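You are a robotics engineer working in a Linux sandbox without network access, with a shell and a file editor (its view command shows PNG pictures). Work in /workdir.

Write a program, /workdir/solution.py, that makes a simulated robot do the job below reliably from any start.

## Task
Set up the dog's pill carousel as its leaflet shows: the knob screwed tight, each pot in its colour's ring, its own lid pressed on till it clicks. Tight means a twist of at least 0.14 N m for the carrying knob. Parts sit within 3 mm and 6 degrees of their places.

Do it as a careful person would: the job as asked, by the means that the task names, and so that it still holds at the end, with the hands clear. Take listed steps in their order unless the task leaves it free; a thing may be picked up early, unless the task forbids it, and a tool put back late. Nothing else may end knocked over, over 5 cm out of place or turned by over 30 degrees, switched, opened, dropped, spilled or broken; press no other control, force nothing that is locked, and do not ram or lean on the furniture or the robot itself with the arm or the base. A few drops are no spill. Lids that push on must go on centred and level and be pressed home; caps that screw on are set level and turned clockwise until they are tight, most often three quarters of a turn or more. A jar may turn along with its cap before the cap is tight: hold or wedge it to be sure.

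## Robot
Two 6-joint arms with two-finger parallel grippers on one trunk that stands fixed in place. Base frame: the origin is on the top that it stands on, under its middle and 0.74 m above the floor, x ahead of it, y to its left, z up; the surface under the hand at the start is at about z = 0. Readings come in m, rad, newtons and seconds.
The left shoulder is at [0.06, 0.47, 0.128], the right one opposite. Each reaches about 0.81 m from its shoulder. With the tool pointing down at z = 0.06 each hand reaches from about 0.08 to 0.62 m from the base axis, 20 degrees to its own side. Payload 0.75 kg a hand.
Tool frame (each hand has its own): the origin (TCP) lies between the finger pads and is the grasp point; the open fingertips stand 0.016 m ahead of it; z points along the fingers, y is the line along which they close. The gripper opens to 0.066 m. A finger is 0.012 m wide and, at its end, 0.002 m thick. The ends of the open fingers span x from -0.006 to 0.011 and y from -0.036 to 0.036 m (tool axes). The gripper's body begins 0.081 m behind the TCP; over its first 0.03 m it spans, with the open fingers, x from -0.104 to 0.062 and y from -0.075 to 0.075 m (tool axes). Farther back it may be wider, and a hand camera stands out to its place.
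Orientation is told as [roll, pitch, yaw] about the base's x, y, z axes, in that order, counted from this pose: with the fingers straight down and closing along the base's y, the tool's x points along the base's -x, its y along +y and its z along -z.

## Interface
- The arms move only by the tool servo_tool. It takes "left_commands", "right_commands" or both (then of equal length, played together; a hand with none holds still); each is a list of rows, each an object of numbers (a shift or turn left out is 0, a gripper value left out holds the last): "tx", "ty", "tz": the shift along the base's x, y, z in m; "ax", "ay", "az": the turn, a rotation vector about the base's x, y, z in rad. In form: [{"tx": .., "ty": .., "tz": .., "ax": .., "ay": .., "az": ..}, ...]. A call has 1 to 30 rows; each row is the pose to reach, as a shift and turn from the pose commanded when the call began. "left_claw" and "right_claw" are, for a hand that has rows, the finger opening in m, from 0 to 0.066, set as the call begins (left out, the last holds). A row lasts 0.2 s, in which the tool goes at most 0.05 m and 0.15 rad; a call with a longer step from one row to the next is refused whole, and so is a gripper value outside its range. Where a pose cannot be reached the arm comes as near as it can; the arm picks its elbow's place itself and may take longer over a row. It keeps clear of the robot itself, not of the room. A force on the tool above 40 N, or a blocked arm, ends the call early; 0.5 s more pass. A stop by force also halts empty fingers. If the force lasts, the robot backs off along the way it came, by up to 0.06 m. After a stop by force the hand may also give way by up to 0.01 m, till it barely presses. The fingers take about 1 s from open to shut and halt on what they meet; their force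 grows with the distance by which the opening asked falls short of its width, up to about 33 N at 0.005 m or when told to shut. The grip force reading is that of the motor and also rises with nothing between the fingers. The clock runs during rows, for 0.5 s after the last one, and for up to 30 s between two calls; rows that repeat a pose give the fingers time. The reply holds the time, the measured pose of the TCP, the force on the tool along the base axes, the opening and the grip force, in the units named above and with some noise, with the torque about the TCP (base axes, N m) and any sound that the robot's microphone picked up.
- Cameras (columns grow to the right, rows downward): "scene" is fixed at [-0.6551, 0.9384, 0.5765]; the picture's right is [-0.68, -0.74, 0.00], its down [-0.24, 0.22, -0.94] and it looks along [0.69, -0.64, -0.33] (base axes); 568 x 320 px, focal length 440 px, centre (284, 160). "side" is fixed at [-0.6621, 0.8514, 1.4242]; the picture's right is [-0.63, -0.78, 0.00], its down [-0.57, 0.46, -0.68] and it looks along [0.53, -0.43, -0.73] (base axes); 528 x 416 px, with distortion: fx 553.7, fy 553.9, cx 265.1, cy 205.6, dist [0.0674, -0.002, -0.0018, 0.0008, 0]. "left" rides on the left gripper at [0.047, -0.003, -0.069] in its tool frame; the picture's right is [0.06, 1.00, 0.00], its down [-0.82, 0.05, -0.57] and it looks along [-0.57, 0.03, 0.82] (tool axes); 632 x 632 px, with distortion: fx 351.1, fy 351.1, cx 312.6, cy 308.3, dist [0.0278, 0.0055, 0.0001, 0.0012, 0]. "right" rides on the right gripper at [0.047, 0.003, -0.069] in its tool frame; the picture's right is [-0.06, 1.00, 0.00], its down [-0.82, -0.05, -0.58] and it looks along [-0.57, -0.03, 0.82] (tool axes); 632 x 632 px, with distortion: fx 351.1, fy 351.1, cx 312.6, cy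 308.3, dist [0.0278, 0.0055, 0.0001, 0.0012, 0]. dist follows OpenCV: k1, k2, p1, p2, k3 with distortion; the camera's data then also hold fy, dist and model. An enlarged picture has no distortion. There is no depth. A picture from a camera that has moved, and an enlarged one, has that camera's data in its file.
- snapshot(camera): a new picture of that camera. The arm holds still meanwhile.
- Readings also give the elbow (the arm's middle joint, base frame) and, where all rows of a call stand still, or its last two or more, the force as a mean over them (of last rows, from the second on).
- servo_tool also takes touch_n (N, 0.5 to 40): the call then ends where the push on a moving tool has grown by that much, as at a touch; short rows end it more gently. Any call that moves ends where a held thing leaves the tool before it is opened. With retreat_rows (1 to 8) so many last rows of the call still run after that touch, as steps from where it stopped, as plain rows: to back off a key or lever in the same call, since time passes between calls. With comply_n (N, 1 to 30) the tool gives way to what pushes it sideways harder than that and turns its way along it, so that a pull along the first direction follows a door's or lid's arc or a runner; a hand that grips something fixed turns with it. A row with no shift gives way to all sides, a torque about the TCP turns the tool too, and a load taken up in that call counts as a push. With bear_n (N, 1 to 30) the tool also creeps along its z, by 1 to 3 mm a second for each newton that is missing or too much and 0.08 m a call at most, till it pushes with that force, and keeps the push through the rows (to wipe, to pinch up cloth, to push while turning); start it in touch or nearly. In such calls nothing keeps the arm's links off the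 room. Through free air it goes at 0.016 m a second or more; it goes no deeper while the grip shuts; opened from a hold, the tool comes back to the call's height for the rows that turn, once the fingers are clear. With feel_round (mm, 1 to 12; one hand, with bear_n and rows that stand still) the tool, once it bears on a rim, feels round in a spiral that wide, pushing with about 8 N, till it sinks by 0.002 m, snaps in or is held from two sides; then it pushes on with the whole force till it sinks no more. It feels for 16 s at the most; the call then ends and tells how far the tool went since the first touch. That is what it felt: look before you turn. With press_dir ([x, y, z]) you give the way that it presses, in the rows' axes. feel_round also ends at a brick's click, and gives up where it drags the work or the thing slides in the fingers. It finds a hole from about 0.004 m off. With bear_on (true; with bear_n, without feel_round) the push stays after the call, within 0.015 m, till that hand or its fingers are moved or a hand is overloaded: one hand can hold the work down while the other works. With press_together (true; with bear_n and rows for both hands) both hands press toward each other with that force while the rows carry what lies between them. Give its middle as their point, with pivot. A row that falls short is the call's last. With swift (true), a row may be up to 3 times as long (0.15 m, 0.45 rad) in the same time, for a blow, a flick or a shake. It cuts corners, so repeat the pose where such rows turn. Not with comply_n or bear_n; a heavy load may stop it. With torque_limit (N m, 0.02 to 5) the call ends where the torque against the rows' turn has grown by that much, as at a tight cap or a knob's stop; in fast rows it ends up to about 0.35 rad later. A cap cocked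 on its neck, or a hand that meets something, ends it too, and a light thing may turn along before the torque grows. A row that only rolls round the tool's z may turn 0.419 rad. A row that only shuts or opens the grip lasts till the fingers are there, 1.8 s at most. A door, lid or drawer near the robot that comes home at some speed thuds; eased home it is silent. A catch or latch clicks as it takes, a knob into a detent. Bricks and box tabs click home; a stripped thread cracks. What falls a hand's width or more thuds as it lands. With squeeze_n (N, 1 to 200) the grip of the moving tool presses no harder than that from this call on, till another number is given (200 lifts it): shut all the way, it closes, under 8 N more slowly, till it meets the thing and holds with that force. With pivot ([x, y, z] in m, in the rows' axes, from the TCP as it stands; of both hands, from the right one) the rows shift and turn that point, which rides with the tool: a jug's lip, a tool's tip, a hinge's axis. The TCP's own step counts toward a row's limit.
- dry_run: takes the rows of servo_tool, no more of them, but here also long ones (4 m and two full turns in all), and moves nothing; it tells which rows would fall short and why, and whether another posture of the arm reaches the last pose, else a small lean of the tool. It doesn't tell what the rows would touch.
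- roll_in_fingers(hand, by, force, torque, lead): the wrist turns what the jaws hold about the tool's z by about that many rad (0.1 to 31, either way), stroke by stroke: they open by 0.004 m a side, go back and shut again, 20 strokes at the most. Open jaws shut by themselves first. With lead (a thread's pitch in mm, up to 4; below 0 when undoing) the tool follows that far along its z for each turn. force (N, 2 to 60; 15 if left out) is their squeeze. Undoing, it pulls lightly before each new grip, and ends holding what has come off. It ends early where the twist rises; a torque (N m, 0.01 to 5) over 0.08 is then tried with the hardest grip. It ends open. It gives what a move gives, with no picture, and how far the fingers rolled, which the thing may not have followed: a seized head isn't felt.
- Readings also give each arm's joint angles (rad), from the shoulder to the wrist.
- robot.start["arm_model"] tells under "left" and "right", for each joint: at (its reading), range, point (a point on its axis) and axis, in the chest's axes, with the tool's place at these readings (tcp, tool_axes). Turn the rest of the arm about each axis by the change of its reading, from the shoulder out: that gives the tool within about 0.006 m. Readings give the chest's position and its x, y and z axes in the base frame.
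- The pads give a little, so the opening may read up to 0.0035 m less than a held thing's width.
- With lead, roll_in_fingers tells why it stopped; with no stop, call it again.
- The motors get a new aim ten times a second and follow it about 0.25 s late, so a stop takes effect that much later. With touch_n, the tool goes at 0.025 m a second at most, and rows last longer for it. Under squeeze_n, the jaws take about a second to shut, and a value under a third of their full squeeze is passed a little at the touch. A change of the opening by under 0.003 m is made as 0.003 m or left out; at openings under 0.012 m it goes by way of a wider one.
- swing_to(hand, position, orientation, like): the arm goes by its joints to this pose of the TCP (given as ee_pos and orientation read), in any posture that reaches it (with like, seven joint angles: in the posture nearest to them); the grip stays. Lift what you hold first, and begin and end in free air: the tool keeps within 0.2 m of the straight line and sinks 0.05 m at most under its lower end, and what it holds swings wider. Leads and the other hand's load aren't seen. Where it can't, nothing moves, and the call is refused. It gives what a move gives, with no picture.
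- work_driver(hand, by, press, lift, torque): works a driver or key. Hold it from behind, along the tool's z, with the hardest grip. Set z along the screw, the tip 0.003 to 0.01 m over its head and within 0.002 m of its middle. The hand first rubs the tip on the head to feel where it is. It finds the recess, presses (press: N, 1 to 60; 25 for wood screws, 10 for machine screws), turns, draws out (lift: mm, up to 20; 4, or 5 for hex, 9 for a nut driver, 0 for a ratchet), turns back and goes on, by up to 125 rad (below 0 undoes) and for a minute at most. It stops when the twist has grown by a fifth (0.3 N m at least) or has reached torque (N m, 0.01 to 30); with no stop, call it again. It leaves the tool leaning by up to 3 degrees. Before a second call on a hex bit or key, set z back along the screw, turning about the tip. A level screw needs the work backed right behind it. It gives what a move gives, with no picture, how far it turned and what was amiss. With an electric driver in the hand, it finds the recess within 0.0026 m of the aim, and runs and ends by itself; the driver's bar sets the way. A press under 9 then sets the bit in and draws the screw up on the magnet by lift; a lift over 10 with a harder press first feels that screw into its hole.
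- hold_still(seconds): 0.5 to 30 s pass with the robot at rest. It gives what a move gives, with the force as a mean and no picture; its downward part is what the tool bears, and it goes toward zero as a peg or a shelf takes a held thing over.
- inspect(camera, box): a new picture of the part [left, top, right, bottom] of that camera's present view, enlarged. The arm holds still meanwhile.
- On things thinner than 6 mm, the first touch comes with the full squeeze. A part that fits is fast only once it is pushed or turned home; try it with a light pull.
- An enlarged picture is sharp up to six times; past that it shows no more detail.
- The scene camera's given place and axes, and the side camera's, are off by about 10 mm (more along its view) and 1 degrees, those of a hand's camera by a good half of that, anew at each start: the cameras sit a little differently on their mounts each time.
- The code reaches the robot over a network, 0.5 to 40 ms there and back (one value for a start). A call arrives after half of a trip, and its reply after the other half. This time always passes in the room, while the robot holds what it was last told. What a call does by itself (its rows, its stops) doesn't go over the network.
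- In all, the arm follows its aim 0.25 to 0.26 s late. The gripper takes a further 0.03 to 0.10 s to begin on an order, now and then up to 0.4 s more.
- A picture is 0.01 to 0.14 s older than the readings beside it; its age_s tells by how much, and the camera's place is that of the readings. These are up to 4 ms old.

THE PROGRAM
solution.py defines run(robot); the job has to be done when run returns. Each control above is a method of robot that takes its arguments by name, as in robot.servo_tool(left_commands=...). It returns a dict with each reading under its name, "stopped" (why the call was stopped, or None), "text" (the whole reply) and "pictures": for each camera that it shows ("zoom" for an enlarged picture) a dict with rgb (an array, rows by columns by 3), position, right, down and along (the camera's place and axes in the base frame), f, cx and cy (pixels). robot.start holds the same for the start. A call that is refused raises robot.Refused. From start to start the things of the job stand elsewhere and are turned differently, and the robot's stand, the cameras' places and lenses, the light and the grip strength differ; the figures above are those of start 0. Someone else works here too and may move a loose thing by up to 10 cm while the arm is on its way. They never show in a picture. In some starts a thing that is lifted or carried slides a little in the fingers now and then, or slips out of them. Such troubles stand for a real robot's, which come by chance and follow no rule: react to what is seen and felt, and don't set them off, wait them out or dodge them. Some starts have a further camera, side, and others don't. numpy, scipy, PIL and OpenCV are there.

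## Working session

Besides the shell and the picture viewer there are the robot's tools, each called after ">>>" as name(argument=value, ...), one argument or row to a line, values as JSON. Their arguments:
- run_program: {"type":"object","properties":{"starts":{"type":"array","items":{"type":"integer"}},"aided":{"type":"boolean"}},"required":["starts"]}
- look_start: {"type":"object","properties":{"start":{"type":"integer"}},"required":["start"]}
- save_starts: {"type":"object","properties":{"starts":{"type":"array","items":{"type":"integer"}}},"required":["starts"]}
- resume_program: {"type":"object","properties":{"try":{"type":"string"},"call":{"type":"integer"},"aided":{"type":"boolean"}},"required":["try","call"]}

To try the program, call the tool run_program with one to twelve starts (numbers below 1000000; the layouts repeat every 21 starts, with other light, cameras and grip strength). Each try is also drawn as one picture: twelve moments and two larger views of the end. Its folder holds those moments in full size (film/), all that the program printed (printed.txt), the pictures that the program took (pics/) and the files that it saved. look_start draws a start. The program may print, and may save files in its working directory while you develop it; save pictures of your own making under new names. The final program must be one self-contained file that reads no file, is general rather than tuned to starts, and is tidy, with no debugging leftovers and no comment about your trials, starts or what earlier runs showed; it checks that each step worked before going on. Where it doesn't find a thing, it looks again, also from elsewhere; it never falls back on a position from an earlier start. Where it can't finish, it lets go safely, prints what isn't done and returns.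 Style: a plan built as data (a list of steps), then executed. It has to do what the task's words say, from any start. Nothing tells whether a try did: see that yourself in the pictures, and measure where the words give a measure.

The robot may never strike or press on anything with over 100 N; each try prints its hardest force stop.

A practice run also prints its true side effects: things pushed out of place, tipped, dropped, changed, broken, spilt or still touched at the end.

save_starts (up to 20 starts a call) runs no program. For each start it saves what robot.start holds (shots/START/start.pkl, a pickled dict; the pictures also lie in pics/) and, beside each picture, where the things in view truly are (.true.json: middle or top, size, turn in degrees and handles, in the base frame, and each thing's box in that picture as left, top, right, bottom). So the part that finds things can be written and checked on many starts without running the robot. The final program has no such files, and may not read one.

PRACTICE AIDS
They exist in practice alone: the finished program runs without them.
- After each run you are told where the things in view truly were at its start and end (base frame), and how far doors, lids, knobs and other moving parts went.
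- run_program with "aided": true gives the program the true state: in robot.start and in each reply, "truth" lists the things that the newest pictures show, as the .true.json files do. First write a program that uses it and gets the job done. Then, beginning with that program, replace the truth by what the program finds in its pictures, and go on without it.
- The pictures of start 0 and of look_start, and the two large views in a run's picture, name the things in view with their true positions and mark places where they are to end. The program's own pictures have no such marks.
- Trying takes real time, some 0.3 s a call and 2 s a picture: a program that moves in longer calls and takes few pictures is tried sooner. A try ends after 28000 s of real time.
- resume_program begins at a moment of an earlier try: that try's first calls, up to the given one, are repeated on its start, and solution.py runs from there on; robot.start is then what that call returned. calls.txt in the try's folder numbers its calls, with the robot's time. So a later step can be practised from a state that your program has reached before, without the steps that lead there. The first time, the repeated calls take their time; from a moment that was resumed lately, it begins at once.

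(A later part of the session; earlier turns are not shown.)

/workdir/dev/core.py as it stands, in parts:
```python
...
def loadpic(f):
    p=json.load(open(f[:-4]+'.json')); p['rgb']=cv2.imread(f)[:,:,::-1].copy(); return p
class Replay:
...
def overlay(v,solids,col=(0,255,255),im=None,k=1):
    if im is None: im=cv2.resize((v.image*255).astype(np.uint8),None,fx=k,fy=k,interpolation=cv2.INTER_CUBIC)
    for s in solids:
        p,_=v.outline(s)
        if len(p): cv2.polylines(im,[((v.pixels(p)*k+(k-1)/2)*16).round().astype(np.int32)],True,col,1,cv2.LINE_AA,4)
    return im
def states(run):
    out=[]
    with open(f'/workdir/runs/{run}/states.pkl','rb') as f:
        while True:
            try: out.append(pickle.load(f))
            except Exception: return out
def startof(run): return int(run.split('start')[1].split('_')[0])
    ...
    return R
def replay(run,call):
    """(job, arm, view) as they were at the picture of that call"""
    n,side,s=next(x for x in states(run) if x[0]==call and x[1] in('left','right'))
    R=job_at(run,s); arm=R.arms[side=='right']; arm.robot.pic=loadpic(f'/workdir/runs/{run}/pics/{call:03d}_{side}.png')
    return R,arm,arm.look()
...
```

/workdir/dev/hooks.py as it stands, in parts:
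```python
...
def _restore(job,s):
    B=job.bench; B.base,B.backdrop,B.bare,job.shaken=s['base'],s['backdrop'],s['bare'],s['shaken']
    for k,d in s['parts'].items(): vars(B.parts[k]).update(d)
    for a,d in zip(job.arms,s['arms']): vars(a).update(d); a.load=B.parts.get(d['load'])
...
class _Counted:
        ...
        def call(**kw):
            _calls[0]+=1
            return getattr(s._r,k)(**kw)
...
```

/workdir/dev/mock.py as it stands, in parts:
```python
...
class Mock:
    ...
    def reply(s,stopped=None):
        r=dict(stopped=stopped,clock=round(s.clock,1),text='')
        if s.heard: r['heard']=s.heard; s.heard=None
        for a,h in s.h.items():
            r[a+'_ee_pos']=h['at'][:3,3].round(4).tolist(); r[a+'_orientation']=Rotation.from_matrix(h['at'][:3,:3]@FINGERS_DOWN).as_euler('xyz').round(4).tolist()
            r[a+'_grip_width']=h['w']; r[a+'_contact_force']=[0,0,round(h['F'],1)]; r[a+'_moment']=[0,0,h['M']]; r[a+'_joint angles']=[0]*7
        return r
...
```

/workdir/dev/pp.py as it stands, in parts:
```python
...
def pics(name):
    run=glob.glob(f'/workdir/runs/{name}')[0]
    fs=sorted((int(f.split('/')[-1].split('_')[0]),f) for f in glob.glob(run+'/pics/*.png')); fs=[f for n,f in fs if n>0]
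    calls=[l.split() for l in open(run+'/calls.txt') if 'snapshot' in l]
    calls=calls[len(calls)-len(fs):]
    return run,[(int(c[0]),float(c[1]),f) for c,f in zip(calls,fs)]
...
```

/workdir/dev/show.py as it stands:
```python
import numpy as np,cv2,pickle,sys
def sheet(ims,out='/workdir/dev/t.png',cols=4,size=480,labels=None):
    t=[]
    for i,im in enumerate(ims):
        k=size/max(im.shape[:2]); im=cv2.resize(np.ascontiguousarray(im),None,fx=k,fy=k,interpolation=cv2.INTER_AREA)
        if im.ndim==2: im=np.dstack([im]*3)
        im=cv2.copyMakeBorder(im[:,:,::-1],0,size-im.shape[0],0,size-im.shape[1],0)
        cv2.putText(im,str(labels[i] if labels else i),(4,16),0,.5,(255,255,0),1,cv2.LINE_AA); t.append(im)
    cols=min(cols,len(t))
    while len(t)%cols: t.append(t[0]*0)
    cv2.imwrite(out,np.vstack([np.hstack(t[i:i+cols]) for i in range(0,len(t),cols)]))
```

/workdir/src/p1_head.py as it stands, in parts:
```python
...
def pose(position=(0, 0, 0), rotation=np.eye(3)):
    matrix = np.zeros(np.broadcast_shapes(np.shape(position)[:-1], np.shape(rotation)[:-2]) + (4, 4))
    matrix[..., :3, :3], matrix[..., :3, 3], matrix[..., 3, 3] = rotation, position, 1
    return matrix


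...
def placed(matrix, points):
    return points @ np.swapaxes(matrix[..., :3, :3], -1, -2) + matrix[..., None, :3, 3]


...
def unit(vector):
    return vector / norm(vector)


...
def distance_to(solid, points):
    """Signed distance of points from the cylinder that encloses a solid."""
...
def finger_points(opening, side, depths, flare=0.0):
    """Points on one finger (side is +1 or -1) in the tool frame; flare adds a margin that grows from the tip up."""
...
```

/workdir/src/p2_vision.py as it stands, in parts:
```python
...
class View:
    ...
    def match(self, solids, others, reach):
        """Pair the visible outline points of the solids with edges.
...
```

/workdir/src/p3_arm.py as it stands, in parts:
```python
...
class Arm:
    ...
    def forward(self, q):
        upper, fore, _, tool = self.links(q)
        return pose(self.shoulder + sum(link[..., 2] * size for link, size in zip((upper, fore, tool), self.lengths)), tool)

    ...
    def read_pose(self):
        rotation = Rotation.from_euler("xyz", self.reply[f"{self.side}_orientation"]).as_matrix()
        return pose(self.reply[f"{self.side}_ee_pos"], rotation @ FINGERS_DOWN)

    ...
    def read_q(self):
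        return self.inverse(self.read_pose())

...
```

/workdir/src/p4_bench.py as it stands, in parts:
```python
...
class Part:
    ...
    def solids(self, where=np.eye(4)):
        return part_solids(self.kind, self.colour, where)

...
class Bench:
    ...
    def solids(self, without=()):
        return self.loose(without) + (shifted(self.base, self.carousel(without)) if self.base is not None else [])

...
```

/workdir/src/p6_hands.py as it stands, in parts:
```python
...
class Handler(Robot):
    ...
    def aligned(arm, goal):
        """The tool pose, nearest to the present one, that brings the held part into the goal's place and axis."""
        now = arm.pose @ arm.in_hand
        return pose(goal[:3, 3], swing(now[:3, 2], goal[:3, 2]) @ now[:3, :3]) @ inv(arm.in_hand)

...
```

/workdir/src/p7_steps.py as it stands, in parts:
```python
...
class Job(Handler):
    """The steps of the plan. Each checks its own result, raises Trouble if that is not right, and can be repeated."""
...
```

```bash
cd /workdir && cat > dev/keys.py <<'E'
import sys
from core import *
import collections
for r in sys.argv[1:]:
    c=collections.Counter()
    for n,tag,s in states(r):
        for a in s['arms']:
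            for k,v in a['reply'].items():
                if not k.startswith(('left_','right_','chest','clock')): c[k,str(v)[:90]]+=1
    print(r,c.most_common(12))
E
cd dev && python keys.py 029_start24 029_start39 029_start41; sed -n 685,712p ../runs/029_start24/calls.txt
```

```text
029_start24 [(('stopped', 'None'), 441), (("left joints allow a turn about the tool's z of", '[2.967, -2.967]'), 164), (("right joints allow a turn about the tool's z of", '[2.967, -2.967]'), 102), (('stops so far', '1, the hardest at 40 N'), 61), (("right joints allow a turn about the tool's z of", '[3.665, -2.269]'), 9), (("right joints allow a turn about the tool's z of", '[2.967, -3.142]'), 8), (("right joints allow a turn about the tool's z of", '[2.269, -3.665]'), 8), (("right joints allow a turn about the tool's z of", '[0.873, -5.061]'), 7), (("right joints allow a turn about the tool's z of", '[5.585, -0.349]'), 7), (("left joints allow a turn about the tool's z of", '[3.142, -2.967]'), 7), (("right joints allow a turn about the tool's z of", '[1.745, -4.189]'), 6), (("right joints allow a turn about the tool's z of", '[5.411, -0.524]'), 6)]
029_start39 [(('stopped', 'None'), 445), (("left joints allow a turn about the tool's z of", '[2.967, -2.967]'), 165), (("right joints allow a turn about the tool's z of", '[2.967, -2.967]'), 101), (('stops so far', '1, the hardest at 40 N'), 81), (("right joints allow a turn about the tool's z of", '[3.665, -2.269]'), 10), (("right joints allow a turn about the tool's z of", '[5.76, -0.349]'), 9), (("right joints allow a turn about the tool's z of", '[2.443, -3.491]'), 8), (("right joints allow a turn about the tool's z of", '[0.175, -5.934]'), 7), (("right joints allow a turn about the tool's z of", '[2.094, -3.84]'), 6), (("right joints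 allow a turn about the tool's z of", '[4.189, -1.745]'), 5), (("right joints allow a turn about the tool's z of", '[3.142, -2.967]'), 5), (("right joints allow a turn about the tool's z of", '[0.873, -5.061]'), 5)]
029_start41 [(('stopped', 'None'), 446), (("left joints allow a turn about the tool's z of", '[2.967, -2.967]'), 188), (("right joints allow a turn about the tool's z of", '[2.967, -2.967]'), 114), (("right joints allow a turn about the tool's z of", '[5.76, -0.349]'), 9), (("left joints allow a turn about the tool's z of", '[3.142, -2.967]'), 9), (("right joints allow a turn about the tool's z of", '[5.585, -0.349]'), 8), (("right joints allow a turn about the tool's z of", '[0.349, -5.585]'), 7), (("right joints allow a turn about the tool's z of", '[3.491, -2.443]'), 6), (("right joints allow a turn about the tool's z of", '[2.967, -3.142]'), 6), (("right joints allow a turn about the tool's z of", '[4.189, -1.745]'), 6), (("right joints allow a turn about the tool's z of", '[2.269, -3.84]'), 6), (("right joints allow a turn about the tool's z of", '[4.363, -1.571]'), 5)]
685 1092.3 s servo_tool
686 1092.4 s snapshot
687 1093.5 s servo_tool
688 1094.5 s servo_tool
689 1095.4 s servo_tool
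690 1096.4 s servo_tool
691 1097.3 s servo_tool
692 1098.5 s servo_tool
693 1099.6 s servo_tool
694 1100.8 s servo_tool
695 1101.9 s servo_tool
696 1118.7 s servo_tool
697 1119.8 s servo_tool
698 1121.0 s servo_tool
699 1122.1 s servo_tool
700 1123.3 s servo_tool
701 1124.4 s servo_tool
702 1125.6 s servo_tool
703 1126.5 s servo_tool
704 1128.5 s servo_tool
705 1130.6 s servo_tool
706 1130.7 s snapshot
707 1132.9 s servo_tool
708 1139.6 s servo_tool
709 1140.7 s servo_tool
710 1140.8 s snapshot
711 1141.8 s servo_tool
712 1142.7 s servo_tool
```

```bash
cd /workdir/dev && cat > leads.py <<'E'
import sys
from core import *
r=sys.argv[1]; lo,hi=int(sys.argv[2]),int(sys.argv[3]); side=sys.argv[4]; every=int(sys.argv[5]) if len(sys.argv)>5 else 1
R=Job(Replay(startof(r)%21 if startof(r)>99 else startof(r))); k=0
for n,tag,s in states(r):
    if lo<=n<=hi and (tag==side or tag not in('left','right')):
        k+=1
        if k%every and tag==side: continue
        _restore(R,s); a=R.arms[side=='right']
        print(n,tag[:22].ljust(22),'q',a.read_q.round(2),'lead',(a.lead*1000).round().astype(int),'band',(a.band*1000).round().astype(int),'cmd-read mm',((a.forward(a.command)-a.read_pose())[:3,3]*1000).round().astype(int),'F',a.reply[side+'_contact_force'])
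E
python leads.py 029_start24 30 330 right 3 | cut -c1-200; python leads.py 029_start34 0 45 left | cut -c1-200
```

```text
Traceback (most recent call last):
  File "/workdir/dev/leads.py", line 9, in <module>
    _restore(R,s); a=R.arms[side=='right']
    ^^^^^^^^
NameError: name '_restore' is not defined
Traceback (most recent call last):
  File "/workdir/dev/leads.py", line 9, in <module>
    _restore(R,s); a=R.arms[side=='right']
    ^^^^^^^^
NameError: name '_restore' is not defined
```

```bash
cd /workdir/dev && sed -i 's/^from core import \*/from core import *\nfrom core import _restore/' leads.py && python leads.py 029_start24 30 330 right 3 | cut -c1-200; python leads.py 029_start34 0 45 left | cut -c1-200
```

```text
34 right                  q [ 0.34  0.09  1.24  0.    1.91 -0.01] lead [  2 -14  -5   2  -4   4] band [3 6 3 1 1 2] cmd-read mm [0 3 4] F [-2.5, -1.5, -2.9]
43 right                  q [ 1.41  1.08  0.49 -0.57  1.88  2.05] lead [  2 -19  -5  -9  -2   1] band [3 6 3 1 1 2] cmd-read mm [ 0  2 11] F [-0.8, -9.1, -1.0]
50 right                  q [ 1.62  0.09  1.84 -0.67  1.12  1.55] lead [ -1 -10 -14  -6  -1  -1] band [3 6 3 1 1 2] cmd-read mm [1 5 8] F [0.1, -4.1, -1.0]
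55 survey the table       q [ 1.37  0.98  0.28 -0.65  2.12 -1.33] lead [  0 -22  -4   0  -5   7] band [3 6 3 1 1 2] cmd-read mm [-1  0 10] F [-0.7, -8.1, -3.0]
61 right                  q [ 0.96  0.28  1.11 -0.03  1.86  0.02] lead [  4  -6 -18   0   0   3] band [3 6 3 1 1 2] cmd-read mm [0 4 6] F [-1.7, -2.4, -2.7]
76 have the base within r q [ 0.02 -0.16  1.69 -0.04  1.61  0.02] lead [ -6 -10   0   0  -2  -5] band [3 6 3 1 1 2] cmd-read mm [-2 -3  3] F [2.2, -0.5, 1.5]
76 screw the knob tight   q [ 0.02 -0.16  1.69 -0.04  1.61  0.02] lead [ -6 -10   0   0  -2  -5] band [3 6 3 1 1 2] cmd-read mm [-2 -3  3] F [2.2, -0.5, 1.5]
83 right                  q [-0.39 -0.1   2.41  0.03  0.94  0.48] lead [-1 -7 -2  2  0 -2] band [3 6 3 1 1 2] cmd-read mm [0 1 0] F [-0.1, -0.8, 1.4]
92 right                  q [-0.01  0.17  2.03  0.1   0.97  1.39] lead [ -4  -4 -12   0  -3  -1] band [4 5 3 1 1 2] cmd-read mm [ 4 -1  2] F [0.0, -0.1, 0.3]
110 right                  q [ 0.55  0.41  1.99 -0.65  1.13 -0.74] lead [ -1 -10 -10  -3   3  -2] band [4 5 3 0 1 2] cmd-read mm [5 3 5] F [-1.8, -1.4, 0.1]
122 right                  q [-0.1   0.32  1.56 -0.04  1.25  0.08] lead [ -2  -6 -15  -1   6  -6] band [4 5 3 0 1 2] cmd-read mm [ 2 -2  3] F [0.9, 0.8, 1.6]
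130 right                  q [-0.1   0.37  1.61 -0.03  1.19  0.08] lead [ -4 -18 -16   1   3  -2] band [3 5 3 0 1 2] cmd-read mm [ 7 -2 16] F [-0.6, 1.0, -2.8]
151 right                  q [ 0.98  0.65  1.04 -0.03  1.46 -2.68] lead [  0 -18 -17   0   0  -1] band [3 6 5 1 0 2] cmd-read mm [0 3 8] F [-2.0, -2.9, -0.9]
173 right                  q [ 0.99  0.67  1.13 -0.03  1.35 -2.68] lead [  0 -19  -8   0  -2   0] band [3 6 4 1 0 3] cmd-read mm [ 1  4 10] F [-1.0, -0.3, -0.6]
203 right                  q [ 0.98  0.68  1.12 -0.04  1.35 -2.68] lead [  0 -20 -11   2  -3  -2] band [4 6 4 1 0 3] cmd-read mm [ 3  1 15] F [0.8, 0.6, -0.5]
227 seat the red pot       q [ 0.98  0.65  1.09 -0.04  1.42  0.4 ] lead [  0 -32  -9  -2  -6   3] band [4 7 5 1 0 3] cmd-read mm [ 3  4 24] F [-0.3, 0.1, -2.7]
236 right                  q [ 1.45  0.88  1.02 -0.04  1.26  0.06] lead [  1 -31   7  -2 -12  15] band [4 7 5 1 0 4] cmd-read mm [-1  2 10] F [0.3, -0.9, 4.2]
242 right                  q [ 0.88  0.78  1.02 -0.04  1.32 -1.95] lead [ -6 -15 -22  13  15   2] band [4 7 5 1 0 4] cmd-read mm [ 3 -1  8] F [0.4, 1.2, 2.1]
257 seat the orange pot    q [ 0.88  0.78  0.97 -0.03  1.4  -1.95] lead [ -8 -22 -34  13  22   1] band [4 7 6 1 2 4] cmd-read mm [ 5  4 28] F [0.6, 0.1, -1.2]
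280 right                  q [ 1.4   0.6   1.33 -0.03  1.24  0.02] lead [  0 -23  -7   0  -9   9] band [4 7 6 1 2 4] cmd-read mm [-1  7 11] F [-1.8, -4.8, 0.4]
288 right                  q [ 1.4   0.62  1.38 -0.04  1.16  0.03] lead [  1 -31 -10   1  -2  10] band [4 7 6 1 2 4] cmd-read mm [ 1  8 23] F [0.7, 0.8, -3.1]
307 right                  q [ 0.86  0.6   1.26 -0.03  1.29 -0.92] lead [ -6 -28 -16  13  -1   0] band [4 8 5 0 1 4] cmd-read mm [ 4  6 23] F [-0.7, -0.1, -2.9]
307 seat the yellow pot    q [ 0.86  0.6   1.26 -0.03  1.29 -0.92] lead [ -6 -28 -16  13  -1   0] band [4 8 5 0 1 4] cmd-read mm [ 4  6 23] F [-0.7, -0.1, -2.9]
0 calibrate the arms     q [0.   0.13 1.54 0.   1.49 0.  ] lead [0 0 0 0 0 0] band [3 6 3 1 1 2] cmd-read mm [0 0 0] F [-0.7, -0.7, -0.7]
4 left                   q [0.   0.14 1.54 0.   1.49 0.  ] lead [0 0 0 0 0 0] band [3 6 3 1 1 2] cmd-read mm [-1  0  2] F [-0.1, -0.5, 1.9]
6 left                   q [ 0.29 -0.12  1.6   0.    1.97  0.  ] lead [ 4 -5  0 -2 -2  0] band [3 6 3 1 1 2] cmd-read mm [-2  1  2] F [3.0, 1.0, 1.8]
8 left                   q [-0.34  0.1   1.27 -0.    1.89  0.  ] lead [ -1 -10 -12   0   1  -2] band [3 6 3 1 1 2] cmd-read mm [ 1 -2  6] F [-3.1, 1.9, -2.7]
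10 left                   q [-0.95  0.29  1.09 -0.    1.87 -0.  ] lead [  1 -14  -8   0  -6  -1] band [3 6 3 1 1 2] cmd-read mm [ 1 -2  6] F [-1.8, 4.0, -1.6]
12 left                   q [-0.81 -0.07  1.53 -0.    1.95 -0.  ] lead [  7 -12  -5   2   3   3] band [3 6 3 1 1 2] cmd-read mm [0 5 5] F [2.6, -3.6, 1.6]
14 left                   q [-1.59 -0.    1.49  0.    1.96  0.01] lead [ -2 -11 -13   0   4  -2] band [3 6 3 1 1 2] cmd-read mm [-2 -1  6] F [-0.2, 3.4, -1.7]
17 left                   q [-1.25  0.31  1.73 -0.33  0.33 -2.7 ] lead [ -3 -10  -9  21  -3 -20] band [3 6 3 1 1 2] cmd-read mm [ 2 -1  5] F [-0.3, -1.1, 2.0]
21 left                   q [-1.49  0.53  1.6   0.93  0.4   1.88] lead [  2 -12  -6   8  -2  -4] band [3 6 3 1 1 2] cmd-read mm [ 0 -1  5] F [1.0, -0.5, 1.7]
23 left                   q [-1.39  1.12  0.31  0.15  1.57  2.39] lead [  2  -2 -40   3  16   1] band [3 6 3 1 1 2] cmd-read mm [ 3 -3 12] F [-1.8, 9.3, -2.0]
26 left                   q [-1.31  1.1   0.34 -0.06  1.54 -2.77] lead [  2 -16 -26  -1   6  -2] band [3 6 3 1 1 2] cmd-read mm [ 3 -2 22] F [0.6, -3.9, -0.1]
29 left                   q [-1.11  0.42  1.56 -0.52  0.73  0.9 ] lead [  1 -21 -11   1  -1  -4] band [3 6 3 1 1 2] cmd-read mm [ 3  0 15] F [1.8, -4.4, -0.7]
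32 left                   q [-0.9   0.53  1.16 -0.76  1.23 -1.83] lead [  3 -19 -10  -6  -3  -2] band [3 6 3 1 1 2] cmd-read mm [ 3 -1 12] F [-4.1, 3.6, -1.4]
34 left                   q [-1.62  0.15  1.74  0.46  0.78 -0.9 ] lead [  1 -17  -5   0  -5   4] band [3 6 3 1 1 2] cmd-read mm [-1  0 10] F [-0.7, -4.0, 0.6]
36 left                   q [-1.41  0.74  0.84  0.09  1.39 -0.44] lead [  0 -18 -11  -3  -3   5] band [3 6 3 1 1 2] cmd-read mm [ 1 -3 12] F [-1.4, 5.9, -2.2]
```

```bash
cd /workdir/dev && cat > ins.py <<'E'
import sys,re,glob,numpy as np
num=lambda s:[float(x) for x in re.findall(r'-?\d+\.?\d*',s)]
for r in sys.argv[1:]:
  for f in sorted(glob.glob(f'/workdir/runs/{r}*/out.txt')):
    print(f.split('/')[-2]); cur=None
    for l in open(f):
        l=re.sub(r'#\d+','',l).strip()
        m=re.match(r'the (.*) direct (\w+) ([\d.]+) lean ([\d.]+) .* q \[\[.*\], \[(.*)\]\]',l)
        if m:
            if cur: print(cur)
            q=num(m[5]); cur=f' {m[1]:11}{m[2][0]} c{float(m[3]):.1f} l{float(m[4]):.2f} e{q[2]:.2f}|'
        elif cur:
            k=l.split(' ')[0]
            if k in('enter','rest','felt','over','step'):
                v=num(l.split(']')[0]); cur+=f' {k[0]}{np.hypot(v[0],v[1]):.1f}/{v[2]:.0f}'
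            elif k=='press': last=num(l)[0]; cur+=f' p{last:.0f}'
            elif 'snap' in l: cur+='*'
            elif k=='TROUBLE': cur+=' TROUBLE'
            elif k=='SLID': cur+=' SLID'
            elif k=='STEP' and 'check' in l: print(cur); cur=None
    if cur: print(cur)
E
python ins.py 029 | sed -E 's/( p[0-9]+)+( p[0-9]+)/\2/' | cut -c1-170
```

```text
029_start23
 knob       r c0.0 l0.00 e1.53| o0.6/25 o1.3/14 e0.2/9 r0.5/8
 red pot    r c0.8 l0.00 e1.65| SLID o0.9/24 o0.3/15 e0.7/9 r0.3/0
 orange pot r c0.9 l0.00 e1.46| o1.4/24 o1.2/16 e1.3/10 r1.2/10 f1.1/-0 r1.2/-0
 yellow pot r c0.9 l0.00 e1.41| o0.7/24 o0.3/15 e1.2/6 r1.2/0
 green pot  r c0.8 l0.00 e1.55| o1.7/26 o0.9/16 e0.7/8 r0.4/-0
 blue pot   r c0.8 l0.00 e1.76| o0.6/24 o0.5/15 e0.8/7 r0.7/0
 purple pot r c1.5 l0.16 e2.02| o1.4/25 o1.2/16 e0.6/5 r0.3/-0
 pink pot   r c0.8 l0.00 e1.84| o0.4/24 o0.6/15 e0.4/7 r0.4/0
 red lid    r c0.4 l0.00 e1.63| o0.4/21 o0.1/12 e0.6/3 r0.8/2 p16* p20
 orange lid r c0.7 l0.00 e1.45| o1.2/21 o0.6/12 e0.4/3 r0.5/2 p20* p24
 yellow lid r c0.6 l0.00 e1.40| o0.9/23 o0.6/12 e0.9/4 r0.6/2 p12* p16
 green lid  r c0.6 l0.00 e1.53| o1.0/21 o0.7/12 e0.7/3 r0.6/2 p16* p20
 blue lid   r c0.5 l0.00 e1.74| o0.8/21 o0.5/12 e1.0/4 r0.5/1 p16* p20
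 purple lid r c0.5 l0.00 e1.89| o2.1/20 o0.5/12 e1.1/2 r1.2/1 p12* p16
 pink lid   r c1.9 l0.00 e1.84| o0.9/20 o0.4/12 e1.2/2 r0.9/2 p12* p16
029_start24
 knob       r c0.0 l0.00 e1.13| o0.6/25 o1.3/16 e1.4/10 r0.6/8
 red pot    r c0.8 l0.00 e1.04| o1.5/26 o0.3/15 e1.4/11 r1.7/-0
 orange pot r c0.8 l0.00 e1.33| o1.5/24 o1.2/16 e1.8/11 r1.1/0
 yellow pot r c0.8 l0.00 e1.51| o0.9/24 o0.5/15 e0.3/6 r0.5/1
 green pot  r c0.8 l0.00 e1.46| o1.7/24 o0.7/15 e0.4/6 r0.4/-0
 blue pot   l c1.0 l0.00 e0.67| o2.0/24 o0.5/14 e0.3/10 r0.1/1
 purple pot l c0.9 l0.00 e0.72| o0.6/26 o0.4/15 e0.3/7 r1.2/1
 pink pot   r c0.9 l0.00 e0.84| o0.9/24 o0.2/15 e0.6/11 r0.7/11 f1.0/-1 r1.0/-1
 red lid    r c0.5 l0.00 e1.02| o0.7/22 o0.4/12 e0.7/7 r0.6/2 p16* p20
 orange lid r c0.9 l0.08 e1.36| o1.7/19 o0.5/12 e1.4/8 r1.6/2 p16* p20
 yellow lid r c0.5 l0.00 e1.49| o0.9/22 o0.1/12 e0.2/4 r0.5/2 p16* p20
 green lid  r c0.5 l0.00 e1.44| o2.0/21 o0.4/12 e1.6/7 r1.1/1 p20* p24
 blue lid   r c0.7 l0.00 e1.20| o0.7/20 o0.2/12 e2.1/9 r0.4/9 f0.6/1 r0.8/1 p16* p20
 purple lid r c0.6 l0.00 e0.91| o0.3/18 o0.5/10 e0.8/8 r1.5/6 f3.5/1 r1.0/0 p20* p24
 pink lid   r c2.0 l0.00 e0.81| o20.2/10 TROUBLE
 pink lid   r c2.1 l0.00 e0.82| o0.9/20 o1.5/14 e0.8/6 r0.7/6 f3.6/0 r1.5/0 p16* p20 p6 p10 p14 TROUBLE
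029_start30
 knob       l c0.0 l0.00 e1.01| o1.3/25 o0.2/15 e0.6/7 r0.5/7
 red pot    l c0.8 l0.00 e1.34| o0.5/24 o0.6/14 e1.1/10 r0.7/0
 orange pot r c1.3 l0.08 e0.76| o0.7/22 o0.6/16 e1.3/11 r0.6/1
 yellow pot l c0.9 l0.00 e0.74| o0.9/21 o1.5/14 e0.2/7 r0.4/1
 green pot  l c1.1 l0.00 e0.70| SLID o0.6/23 o0.4/14 e0.3/7 r0.6/1
 blue pot   l c0.8 l0.00 e0.94| o1.5/22 o0.7/15 e1.4/11 r1.1/11 f0.9/0 r1.2/-0
 purple pot l c0.8 l0.00 e1.26| o1.3/26 o0.2/15 e0.3/5 r0.7/0
 pink pot   l c0.8 l0.00 e1.43| o0.9/22 o0.2/15 e0.6/6 r0.5/0
 red lid    l c1.0 l0.16 e1.44| o0.6/22 o0.8/11 e2.2/10 r2.2/10 f0.8/2 r1.3/2 p16* p20
 orange lid r c1.1 l0.00 e0.58| o0.7/21 o0.6/12 e0.4/8 r0.6/9* f1.8/-0 r1.9/0
 yellow lid r c0.5 l0.00 e0.98| o1.5/23 o0.5/10 e0.5/8 r1.9/2 p16* p20
 green lid  r c0.5 l0.00 e1.25| o0.9/23 o0.7/11 e1.2/7 r0.6/2 p12* p16
 blue lid   r c0.5 l0.00 e1.28| SLID o1.6/22 o0.8/12 e0.7/8 r1.2/2 p16* p20
 purple lid l c0.5 l0.00 e1.22| o1.1/22 o0.1/12 e2.3/7 r1.9/4* f3.1/-2 r3.0/-2
 pink lid   r c2.3 l0.00 e0.66| o0.2/23 o0.3/13 e0.0/4 r1.1/2 p20* p24
029_start31
 knob       r c0.0 l0.00 e1.36| TROUBLE
 knob       r c0.0 l0.00 e1.36| SLID o1.9/26 o0.5/15 e0.9/8 r0.9/8
 red pot    r c1.7 l0.16 e1.46| o0.6/24 o0.4/15 e1.8/10 r0.4/0
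 orange pot r c1.0 l0.00 e1.67| o1.0/26 o0.2/16 e0.3/7 r0.3/0
 yellow pot r c1.9 l0.24 e1.92| o1.3/26 o0.2/15 e0.3/6 r0.1/0
 green pot  l c0.8 l0.00 e0.74| o1.0/22 o0.4/15 e0.9/10 r0.4/0
 blue pot   r c0.9 l0.00 e1.30| o0.1/24 o0.5/15 e1.9/11 r0.6/0
 purple pot l c0.8 l0.00 e1.07| o1.4/24 o0.8/14 e1.1/10 r0.7/-0
 pink pot   l c0.8 l0.00 e0.79| o0.5/24 o0.5/13 e0.6/10 r0.6/0
 red lid    r c1.4 l0.16 e1.35| SLID o1.0/20 o0.7/12 e1.0/5 r0.7/2 p12* p16
 orange lid r c0.5 l0.00 e1.65| o0.9/23 o0.6/11 e1.1/3 r0.8/1 p16* p20
 yellow lid r c0.5 l0.00 e1.71| o0.4/20 o0.7/11 e1.0/8 r1.1/1 p12* p16
 green lid  r c0.6 l0.00 e1.56| o1.3/23 o0.8/12 e1.0/3 r0.7/1 p20* p24
 blue lid   r c0.6 l0.00 e1.32| o1.6/21 o0.4/12 e0.2/4 r0.6/2 p16* p20
 purple lid r c0.6 l0.00 e1.15| o1.7/21 o0.4/13 e1.3/3 r1.3/1 p12* p16
 pink lid   r c2.7 l0.24 e1.26| o0.7/21 o1.3/11 e2.6/11 r2.8/9 f3.9/3 r4.5/3 p10* p16
029_start34
 knob       r c0.0 l0.00 e1.63| o0.8/25 o0.2/14 e1.9/12 r2.0/12 f2.1/6 r2.1/6
 red pot    r c1.5 l0.08 e1.59| o0.4/24 o0.6/15 e0.6/11 r1.7/0 TROUBLE
 orange pot r c0.8 l0.00 e1.82| o0.4/26 o0.5/15 e0.7/11 r1.6/0
 yellow pot r c1.6 l0.16 e2.07| o0.5/26 o0.4/16 e0.9/10 r0.8/10 f1.0/0 r1.1/0
 green pot  r c1.4 l0.08 e1.89| o0.6/23 o0.5/15 e0.6/6 r0.2/1
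 blue pot   r c0.8 l0.00 e1.66| o1.1/24 o0.3/15 e0.4/7 r0.5/0
 purple pot l c0.8 l0.00 e0.76| o1.4/25 o0.5/15 e0.5/10 r0.4/10 f0.4/-1 r0.7/-1
 pink pot   r c0.9 l0.00 e1.48| o1.1/24 o0.4/15 e0.2/12 r0.4/2 f3.8/2 r3.7/2
 red lid    r c0.6 l0.00 e1.60| o7.5/14 SLID o3.0/5 e2.4/0 r2.0/0 p16* p20 p6 p10 p14
 orange lid r c2.9 l0.24 e1.66| TROUBLE
 orange lid r c4.4 l0.48 e2.12| o1.4/20 o1.2/13 e2.1/6 r2.1/6* f1.8/1 r0.8/1
 yellow lid r c0.5 l0.00 e1.93| o0.9/22 o0.1/12 e0.6/4 r1.2/2 p22* p27
 green lid  r c0.5 l0.00 e1.86| o1.0/21 o0.6/12 e0.1/3 r0.3/2 p12* p16
 blue lid   r c0.6 l0.00 e1.66| o0.4/22 o0.3/12 e1.1/2 r1.2/2 p22* p27
 purple lid r c1.3 l0.08 e1.57| o1.2/21 o0.3/12 e1.1/8 r1.2/2 p20* p24
 pink lid   r c2.6 l0.24 e1.57| o1.7/20 o0.2/12 e2.6/9 r2.8/9 f4.9/3 r5.0/3 p16* p22
029_start37
 knob       r c0.0 l0.00 e0.96| o1.6/24 o1.6/11 e0.4/7 r0.4/7
 red pot    r c0.8 l0.00 e1.32| o0.7/24 o0.1/14 e0.7/7 r0.4/-0
 orange pot l c1.2 l0.08 e0.70| o0.9/25 o0.1/15 e0.1/6 r0.2/-0
 yellow pot l c1.4 l0.08 e0.65| o0.9/24 o1.6/17 e0.2/6 r1.0/6 f2.8/-1 r2.8/-1
 green pot  r c1.5 l0.08 e0.76| o0.8/26 o0.9/14 e0.9/8 r1.3/-0
 blue pot   r c0.8 l0.00 e0.85| o1.4/26 o0.2/14 e2.1/12 r0.6/-0
 purple pot r c0.8 l0.00 e1.19| o1.7/26 o0.4/15 e1.8/9 r0.9/-0
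 pink pot   r c0.8 l0.00 e1.38| o0.4/25 o0.7/15 e0.4/7 r0.4/0
 red lid    r c0.4 l0.00 e1.30| o1.2/21 o0.7/12 e1.1/3 r0.8/1 p12* p16
 orange lid r c0.6 l0.00 e1.03| o1.3/19 o0.2/13 e1.0/7 r1.4/2 p22* p27
 yellow lid r c0.9 l0.08 e0.82| o0.7/19 o1.0/12 e1.4/8 r2.2/1 p20* p24
 green lid  r c1.0 l0.08 e0.70| o0.9/21 o0.7/14 e1.2/5 r0.8/1 p20* p24
 blue lid   r c0.5 l0.00 e0.83| o2.3/21 o0.6/12 e0.1/2 r0.7/1 p16* p20
 purple lid r c0.5 l0.00 e1.17| o0.9/21 o0.5/12 e2.2/5 r2.3/1 p12* p16
 pink lid   r c1.9 l0.00 e1.37| o1.6/23 o0.5/12 e0.8/4 r1.0/1 p12* p16
029_start39
 knob       r c0.0 l0.00 e0.86| o1.2/22 o0.3/14 e0.2/7 r0.4/7
 red pot    r c0.8 l0.00 e1.25| o1.6/26 o0.5/15 e0.3/7 r0.7/-0
 orange pot r c0.8 l0.00 e0.94| o2.2/24 o1.4/13 e2.1/11 r0.2/-0
 yellow pot r c1.3 l0.08 e0.75| o0.2/23 o0.3/16 e0.9/10 r1.0/10 f0.6/-0 r0.8/-0
 green pot  r c1.5 l0.08 e0.66| o1.8/26 o0.5/15 e1.9/10 r1.6/10 f0.5/-1 r0.3/-1
 blue pot   r c0.8 l0.00 e0.82| o0.3/26 o0.6/15 e1.9/10 r1.3/10 f1.5/-1 r1.4/-1
 purple pot r c0.8 l0.00 e1.16| o0.8/23 o0.3/15 e0.4/6 r0.6/-0
 pink pot   r c0.8 l0.00 e1.34| o1.9/24 o0.5/14 e0.6/8 r0.4/0
 red lid    r c0.4 l0.00 e1.23| o0.6/22 o0.5/12 e1.5/2 r0.9/2 p16* p20
 orange lid r c0.6 l0.00 e0.93| o2.0/19 o0.1/12 e1.2/7 r0.9/1 p12* p16
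 yellow lid r c1.2 l0.08 e0.72| o0.5/20 o0.4/13 e1.0/4 r1.6/1 p12* p16
 green lid  r c1.2 l0.16 e0.72| SLID o1.0/22 o0.4/11 e3.1/6 r3.2/6 f1.1/-0 r1.4/-0 p20* p24
 blue lid   r c0.5 l0.00 e0.79| o6.8/10 o2.6/8 TROUBLE
 blue lid   r c1.2 l0.00 e0.78| o1.1/22 o0.4/12 e1.2/4 r0.5/1 p20* p24
 purple lid r c0.5 l0.00 e1.15| o1.6/23 o0.9/12 e1.4/5 r0.5/1 p16* p20
 pink lid   r c1.9 l0.00 e1.32| SLID o2.8/22 o0.6/13 e2.2/4 r0.7/1 p20* p24
029_start41
 knob       r c0.4 l0.00 e0.60| o1.8/22 o0.6/13 e1.1/8 r0.5/8
 red pot    r c2.0 l0.24 e0.74| o0.8/25 o0.9/15 e2.5/11 r3.9/11 f1.7/-0 r2.1/-0
 orange pot r c0.9 l0.00 e0.71| o1.4/24 o0.4/15 e0.6/8 r0.9/-0
 yellow pot r c0.8 l0.00 e1.07| o1.1/27 o0.5/14 e1.3/10 r0.6/0
 green pot  r c0.8 l0.00 e1.15| o0.5/24 o0.2/15 e0.8/6 r0.1/-0
 blue pot   r c1.5 l0.16 e0.98| o1.3/24 o0.7/15 e0.2/7 r0.6/0
 purple pot l c1.5 l0.16 e0.74| o1.4/23 o1.5/14 e0.4/9 r1.5/1
 pink pot   l c2.5 l0.32 e0.73| o2.0/22 o0.9/15 e0.8/8 r0.2/-0
 red lid    r c1.6 l0.24 e0.72| o0.2/19 o0.6/13 e0.7/5 r2.2/1* p12
 orange lid r c0.7 l0.00 e0.68| o0.8/23 o0.4/12 e1.2/6 r1.6/1 p16* p20
 yellow lid r c0.7 l0.00 e1.05| o1.3/22 o0.4/12 e0.1/4 r0.6/2 p16* p20
 green lid  r c1.2 l0.16 e1.00| o0.4/22 o0.5/12 e2.2/4 r1.5/1 p16* p20
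 blue lid   r c0.5 l0.00 e0.92| o0.4/19 o0.2/13 e2.0/9 r0.8/2 p20* p24
 purple lid r c1.1 l0.16 e0.75| o1.4/19 SLID o0.5/12 e1.4/7 r1.0/1 p20* p24
 pink lid   r c3.2 l0.24 e0.58| o1.0/22 o0.4/12 e2.6/9 r6.7/10 f6.2/4 r6.6/4 SLID o0.5/12 e1.5/6 r4.6/6 f12.7/-3 r13.7/-3 p10 TROUBLE p10 p16 p22 p27 TROUBLE TROUBLE
 pink lid   l c6.2 l0.48 e0.99| TROUBLE TROUBLE
```

```bash
cd /workdir/dev && python - <<'E'
s=open('core.py').read()
s=s.replace("""loadpic(f'/workdir/runs/{run}/pics/{call:03d}_{side}.png')""","""loadpic(picfile(run,call))""")
s=s.replace("def replay(","""def picfile(run,call):
    import pp
    return next(f for n,t,f in pp.pics(run)[1] if n==call)
def replay(""")
open('core.py','w').write(s)
E
cat > ov.py <<'E'
"""ov.py RUN call...: the program's pictures with what it believed drawn in"""
import sys
from core import *
from show import sheet
ims=[]
for c in sys.argv[2:]:
    R,arm,v=replay(sys.argv[1],int(c))
    im=overlay(v,R.bench.solids([arm.load]))
    if arm.load: overlay(v,arm.load.solids(v.tool@arm.in_hand),(255,255,255),im)
    ims.append(im)
sheet(ims,cols=2 if len(ims)<5 else 3,size=632 if len(ims)<5 else 520,labels=sys.argv[2:])
E
python ov.py 029_start41 707 716 731 746
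```

```text
  pic -1
  pic -1
  pic -1
  pic -1
```

View /workdir/dev/t.png

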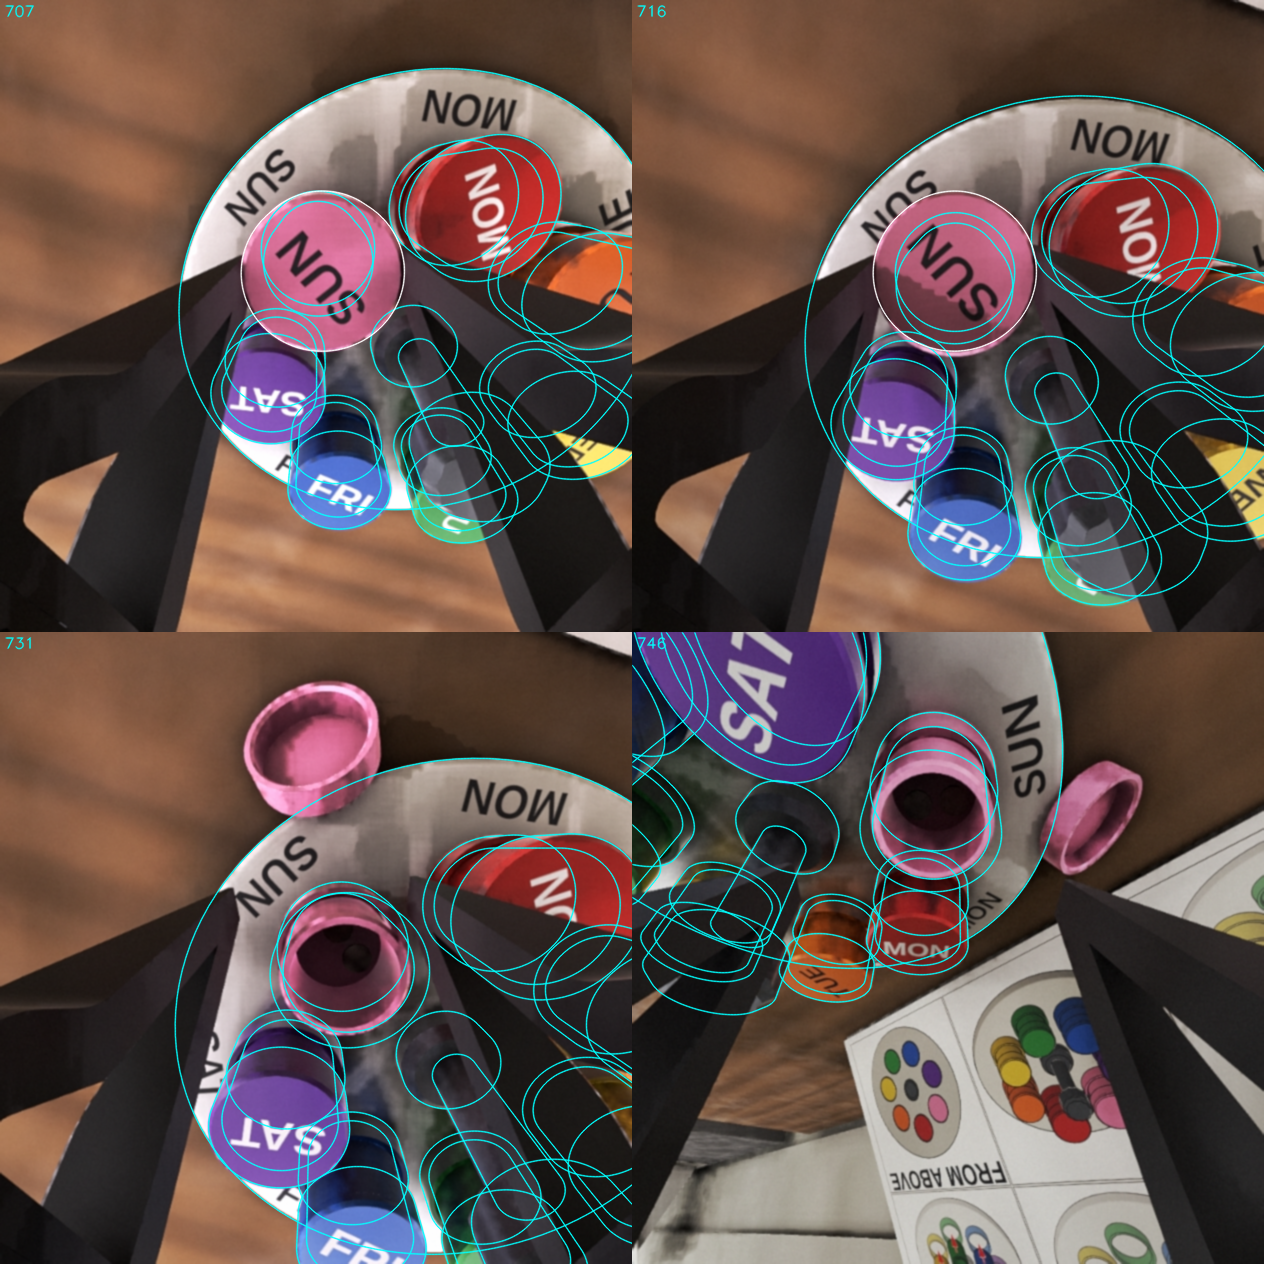

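```bash
cd /workdir/dev && cat > ins2.py <<'E'
import sys,re
from core import *
from core import _restore
num=lambda s:[float(x) for x in re.findall(r'-?\d+\.?\d*',s)]
for f in sorted(glob.glob(f'/workdir/runs/{sys.argv[1]}*/out.txt')):
    run=f.split('/')[-2]; S={n:(t,s) for n,t,s in states(run) if t in('left','right')}; R=Job(Replay(startof(run)%21)); call=None; L=open(f).read().split('\n')
    for i,l in enumerate(L):
        m=re.findall(r'#(\d+)',l)
        if m: call=int(m[-1])
        if l.strip().startswith('enter'):
            side,s=S[call]; _restore(R,s); a=R.arms[side=='right']; p=a.load; B=R.bench
            if p is None or p.kind=='knob': continue
            e=np.array(num(l)[:3]); r=np.array(num(L[i+1])[:3]) if 'rest' in L[i+1] else e; F=np.array(num(l)[3:6])
            goal=R.aligned(a,B.base@p.seat); out=unit((B.base@p.seat-B.base)[:3,3]*[1,1,0]); rad=unit((goal[:3,3]-a.shoulder)*[1,1,0])
            def gap(T,sol): return min(distance_to(x,placed(T,pts)).min() for x in sol)*1000
            pts=np.vstack([finger_points(a.width,sd,np.linspace(.016,-.06,30)) for sd in(1,-1)])
            k=B.parts['knob','grey']; others=[x for q in B.parts.values() if q.seated and q is not k and q.colour!=p.colour for x in q.solids(q.pose)] or k.solids(k.pose)
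            T=pose(e/1000)@goal; gk=gap(T,k.solids(k.pose)); g0=gap(goal,k.solids(k.pose))
            lean=np.arccos(-goal[2,2])
            if lean>.1 or np.hypot(*e[:2])>2 or g0<7: print(run[4:],str(p)[4:].ljust(11),'lean %.2f'%lean,'| enter out %.1f rad %.1f z %.1f'%(e@out,e@rad,e[2]),'F out %.1f rad %.1f'%(F@out,F@rad),'| rest out %.1f z %.1f'%(r@out,r[2]),'| knob gap then %.1f, at goal %.1f'%(gk,g0),'others %.1f'%gap(goal,others),'y.out %.2f x.out %.2f z.out %.2f'%tuple(out@goal[:3,[1,0,2]]))
E
python ins2.py 029 | cut -c1-220
```

```text
start23 purple pot  lean 0.16 | enter out -0.4 rad 0.5 z 5.4 F out -0.3 rad 0.3 | rest out 0.2 z -0.2 | knob gap then 34.2, at goal 33.6 others 10.8 y.out -0.22 x.out 0.96 z.out -0.16
start24 blue lid    lean 0.01 | enter out 0.6 rad 2.1 z 8.7 F out 0.1 rad -1.0 | rest out 0.4 z 8.6 | knob gap then 25.3, at goal 22.8 others 7.7 y.out -0.42 x.out 0.91 z.out -0.00
start30 red lid     lean 0.15 | enter out -1.3 rad 2.2 z 9.7 F out 0.3 rad -0.5 | rest out -1.3 z 9.7 | knob gap then 38.2, at goal 39.9 others 7.7 y.out -0.00 x.out 0.99 z.out -0.15
start30 purple lid  lean 0.01 | enter out -1.0 rad 2.3 z 7.2 F out -0.2 rad 0.3 | rest out -1.8 z 3.9 | knob gap then 24.2, at goal 24.7 others 8.8 y.out -0.39 x.out 0.92 z.out -0.01
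start31 red pot     lean 0.16 | enter out 0.2 rad 1.8 z 9.8 F out 0.7 rad -2.5 | rest out -0.1 z 0.4 | knob gap then 34.5, at goal 33.7 others 33.7 y.out -0.17 x.out 0.97 z.out -0.16
start31 yellow pot  lean 0.24 | enter out 0.2 rad -0.1 z 6.5 F out -0.5 rad 0.4 | rest out 0.0 z 0.4 | knob gap then 37.5, at goal 35.7 others 8.2 y.out 0.05 x.out 0.97 z.out -0.24
start31 red lid     lean 0.16 | enter out 0.0 rad 1.0 z 5.4 F out 0.5 rad 1.1 | rest out 0.4 z 1.5 | knob gap then 14.0, at goal 13.3 others 8.5 y.out -0.51 x.out 0.85 z.out 0.14
start31 pink lid    lean 0.24 | enter out 2.3 rad 2.5 z 10.8 F out 0.7 rad -0.0 | rest out 2.6 z 8.8 | knob gap then 6.0, at goal 1.5 others 3.8 y.out -0.66 x.out 0.73 z.out 0.19
start34 yellow pot  lean 0.16 | enter out -0.6 rad 0.5 z 10.5 F out 3.6 rad -3.5 | rest out -0.3 z 10.0 | knob gap then 33.5, at goal 32.7 others 6.4 y.out -0.12 x.out 0.98 z.out -0.16
start34 red lid     lean 0.01 | enter out -0.1 rad -2.2 z 0.5 F out 0.1 rad 1.2 | rest out 0.0 z 0.5 | knob gap then 26.2, at goal 25.4 others 8.7 y.out -0.34 x.out 0.94 z.out 0.01
start34 orange lid  lean 0.48 | enter out -0.6 rad 2.0 z 6.5 F out -0.3 rad 0.1 | rest out -0.7 z 6.5 | knob gap then 29.1, at goal 32.3 others 8.1 y.out 0.49 x.out -0.77 z.out -0.40
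start34 pink lid    lean 0.25 | enter out 2.6 rad 2.4 z 9.0 F out -1.5 rad -1.8 | rest out 2.8 z 8.9 | knob gap then 6.1, at goal 1.1 others 4.8 y.out -0.66 x.out 0.73 z.out 0.19
start37 blue pot    lean 0.01 | enter out 1.1 rad 2.1 z 11.5 F out 0.9 rad 0.7 | rest out -0.3 z -0.4 | knob gap then 27.7, at goal 25.5 others 9.2 y.out -0.25 x.out 0.97 z.out -0.00
start37 purple lid  lean 0.01 | enter out -0.9 rad 2.2 z 4.7 F out -0.8 rad 1.2 | rest out -0.7 z 1.0 | knob gap then 21.3, at goal 22.0 others 7.5 y.out -0.40 x.out 0.92 z.out 0.00
start39 orange pot  lean 0.00 | enter out 0.6 rad 2.1 z 10.7 F out -0.5 rad -1.2 | rest out 0.2 z -0.0 | knob gap then 24.3, at goal 22.5 others 8.1 y.out 0.36 x.out 0.93 z.out -0.00
start39 green lid   lean 0.15 | enter out 3.1 rad 2.8 z 5.7 F out 2.6 rad 2.9 | rest out 3.2 z 5.7 | knob gap then 20.5, at goal 15.9 others 8.9 y.out -0.43 x.out 0.89 z.out 0.12
start39 pink lid    lean 0.01 | enter out -2.2 rad 2.2 z 4.2 F out 0.3 rad -0.1 | rest out -0.1 z 1.2 | knob gap then 18.8, at goal 20.2 others 5.4 y.out -0.52 x.out 0.85 z.out -0.00
start41 red pot     lean 0.24 | enter out 2.1 rad 2.5 z 11.4 F out 2.4 rad 3.3 | rest out 2.5 z 11.4 | knob gap then 17.3, at goal 10.8 others 10.8 y.out 0.17 x.out 0.96 z.out 0.24
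start41 blue pot    lean 0.17 | enter out 0.1 rad 0.2 z 7.1 F out 0.2 rad 0.2 | rest out 0.0 z 0.2 | knob gap then 35.2, at goal 33.8 others 7.4 y.out -0.08 x.out 0.98 z.out -0.17
start41 purple pot  lean 0.16 | enter out 0.3 rad -0.3 z 8.8 F out 5.5 rad -5.7 | rest out 1.5 z 0.6 | knob gap then 33.3, at goal 31.8 others 6.9 y.out 0.30 x.out 0.94 z.out -0.16
start41 pink pot    lean 0.31 | enter out 0.4 rad 0.5 z 8.3 F out 0.5 rad -0.7 | rest out 0.1 z -0.1 | knob gap then 12.5, at goal 12.5 others 1.2 y.out 0.93 x.out 0.34 z.out -0.12
start41 red lid     lean 0.24 | enter out -0.7 rad -0.4 z 4.8 F out -2.0 rad -1.8 | rest out -2.2 z 1.1 | knob gap then 12.2, at goal 10.9 others 8.1 y.out 0.33 x.out 0.91 z.out 0.23
start41 green lid   lean 0.15 | enter out -1.7 rad 2.0 z 4.3 F out 0.4 rad -0.4 | rest out -1.0 z 0.8 | knob gap then 9.9, at goal 8.8 others 9.1 y.out -0.58 x.out 0.81 z.out 0.13
start41 purple lid  lean 0.16 | enter out 0.3 rad 1.4 z 6.6 F out 0.8 rad 1.9 | rest out -0.4 z 0.6 | knob gap then 14.6, at goal 11.8 others 9.2 y.out -0.54 x.out 0.83 z.out 0.13
start41 pink lid    lean 0.24 | enter out 2.3 rad 2.5 z 9.2 F out 8.5 rad 8.7 | rest out 6.3 z 10.0 | knob gap then 7.2, at goal 1.5 others 4.8 y.out -0.65 x.out 0.74 z.out 0.18
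start41 pink lid    lean 0.23 | enter out 1.5 rad 1.5 z 5.5 F out 8.0 rad 8.2 | rest out 4.5 z 6.3 | knob gap then 6.4, at goal 3.6 others 5.0 y.out -0.61 x.out 0.77 z.out 0.18
```

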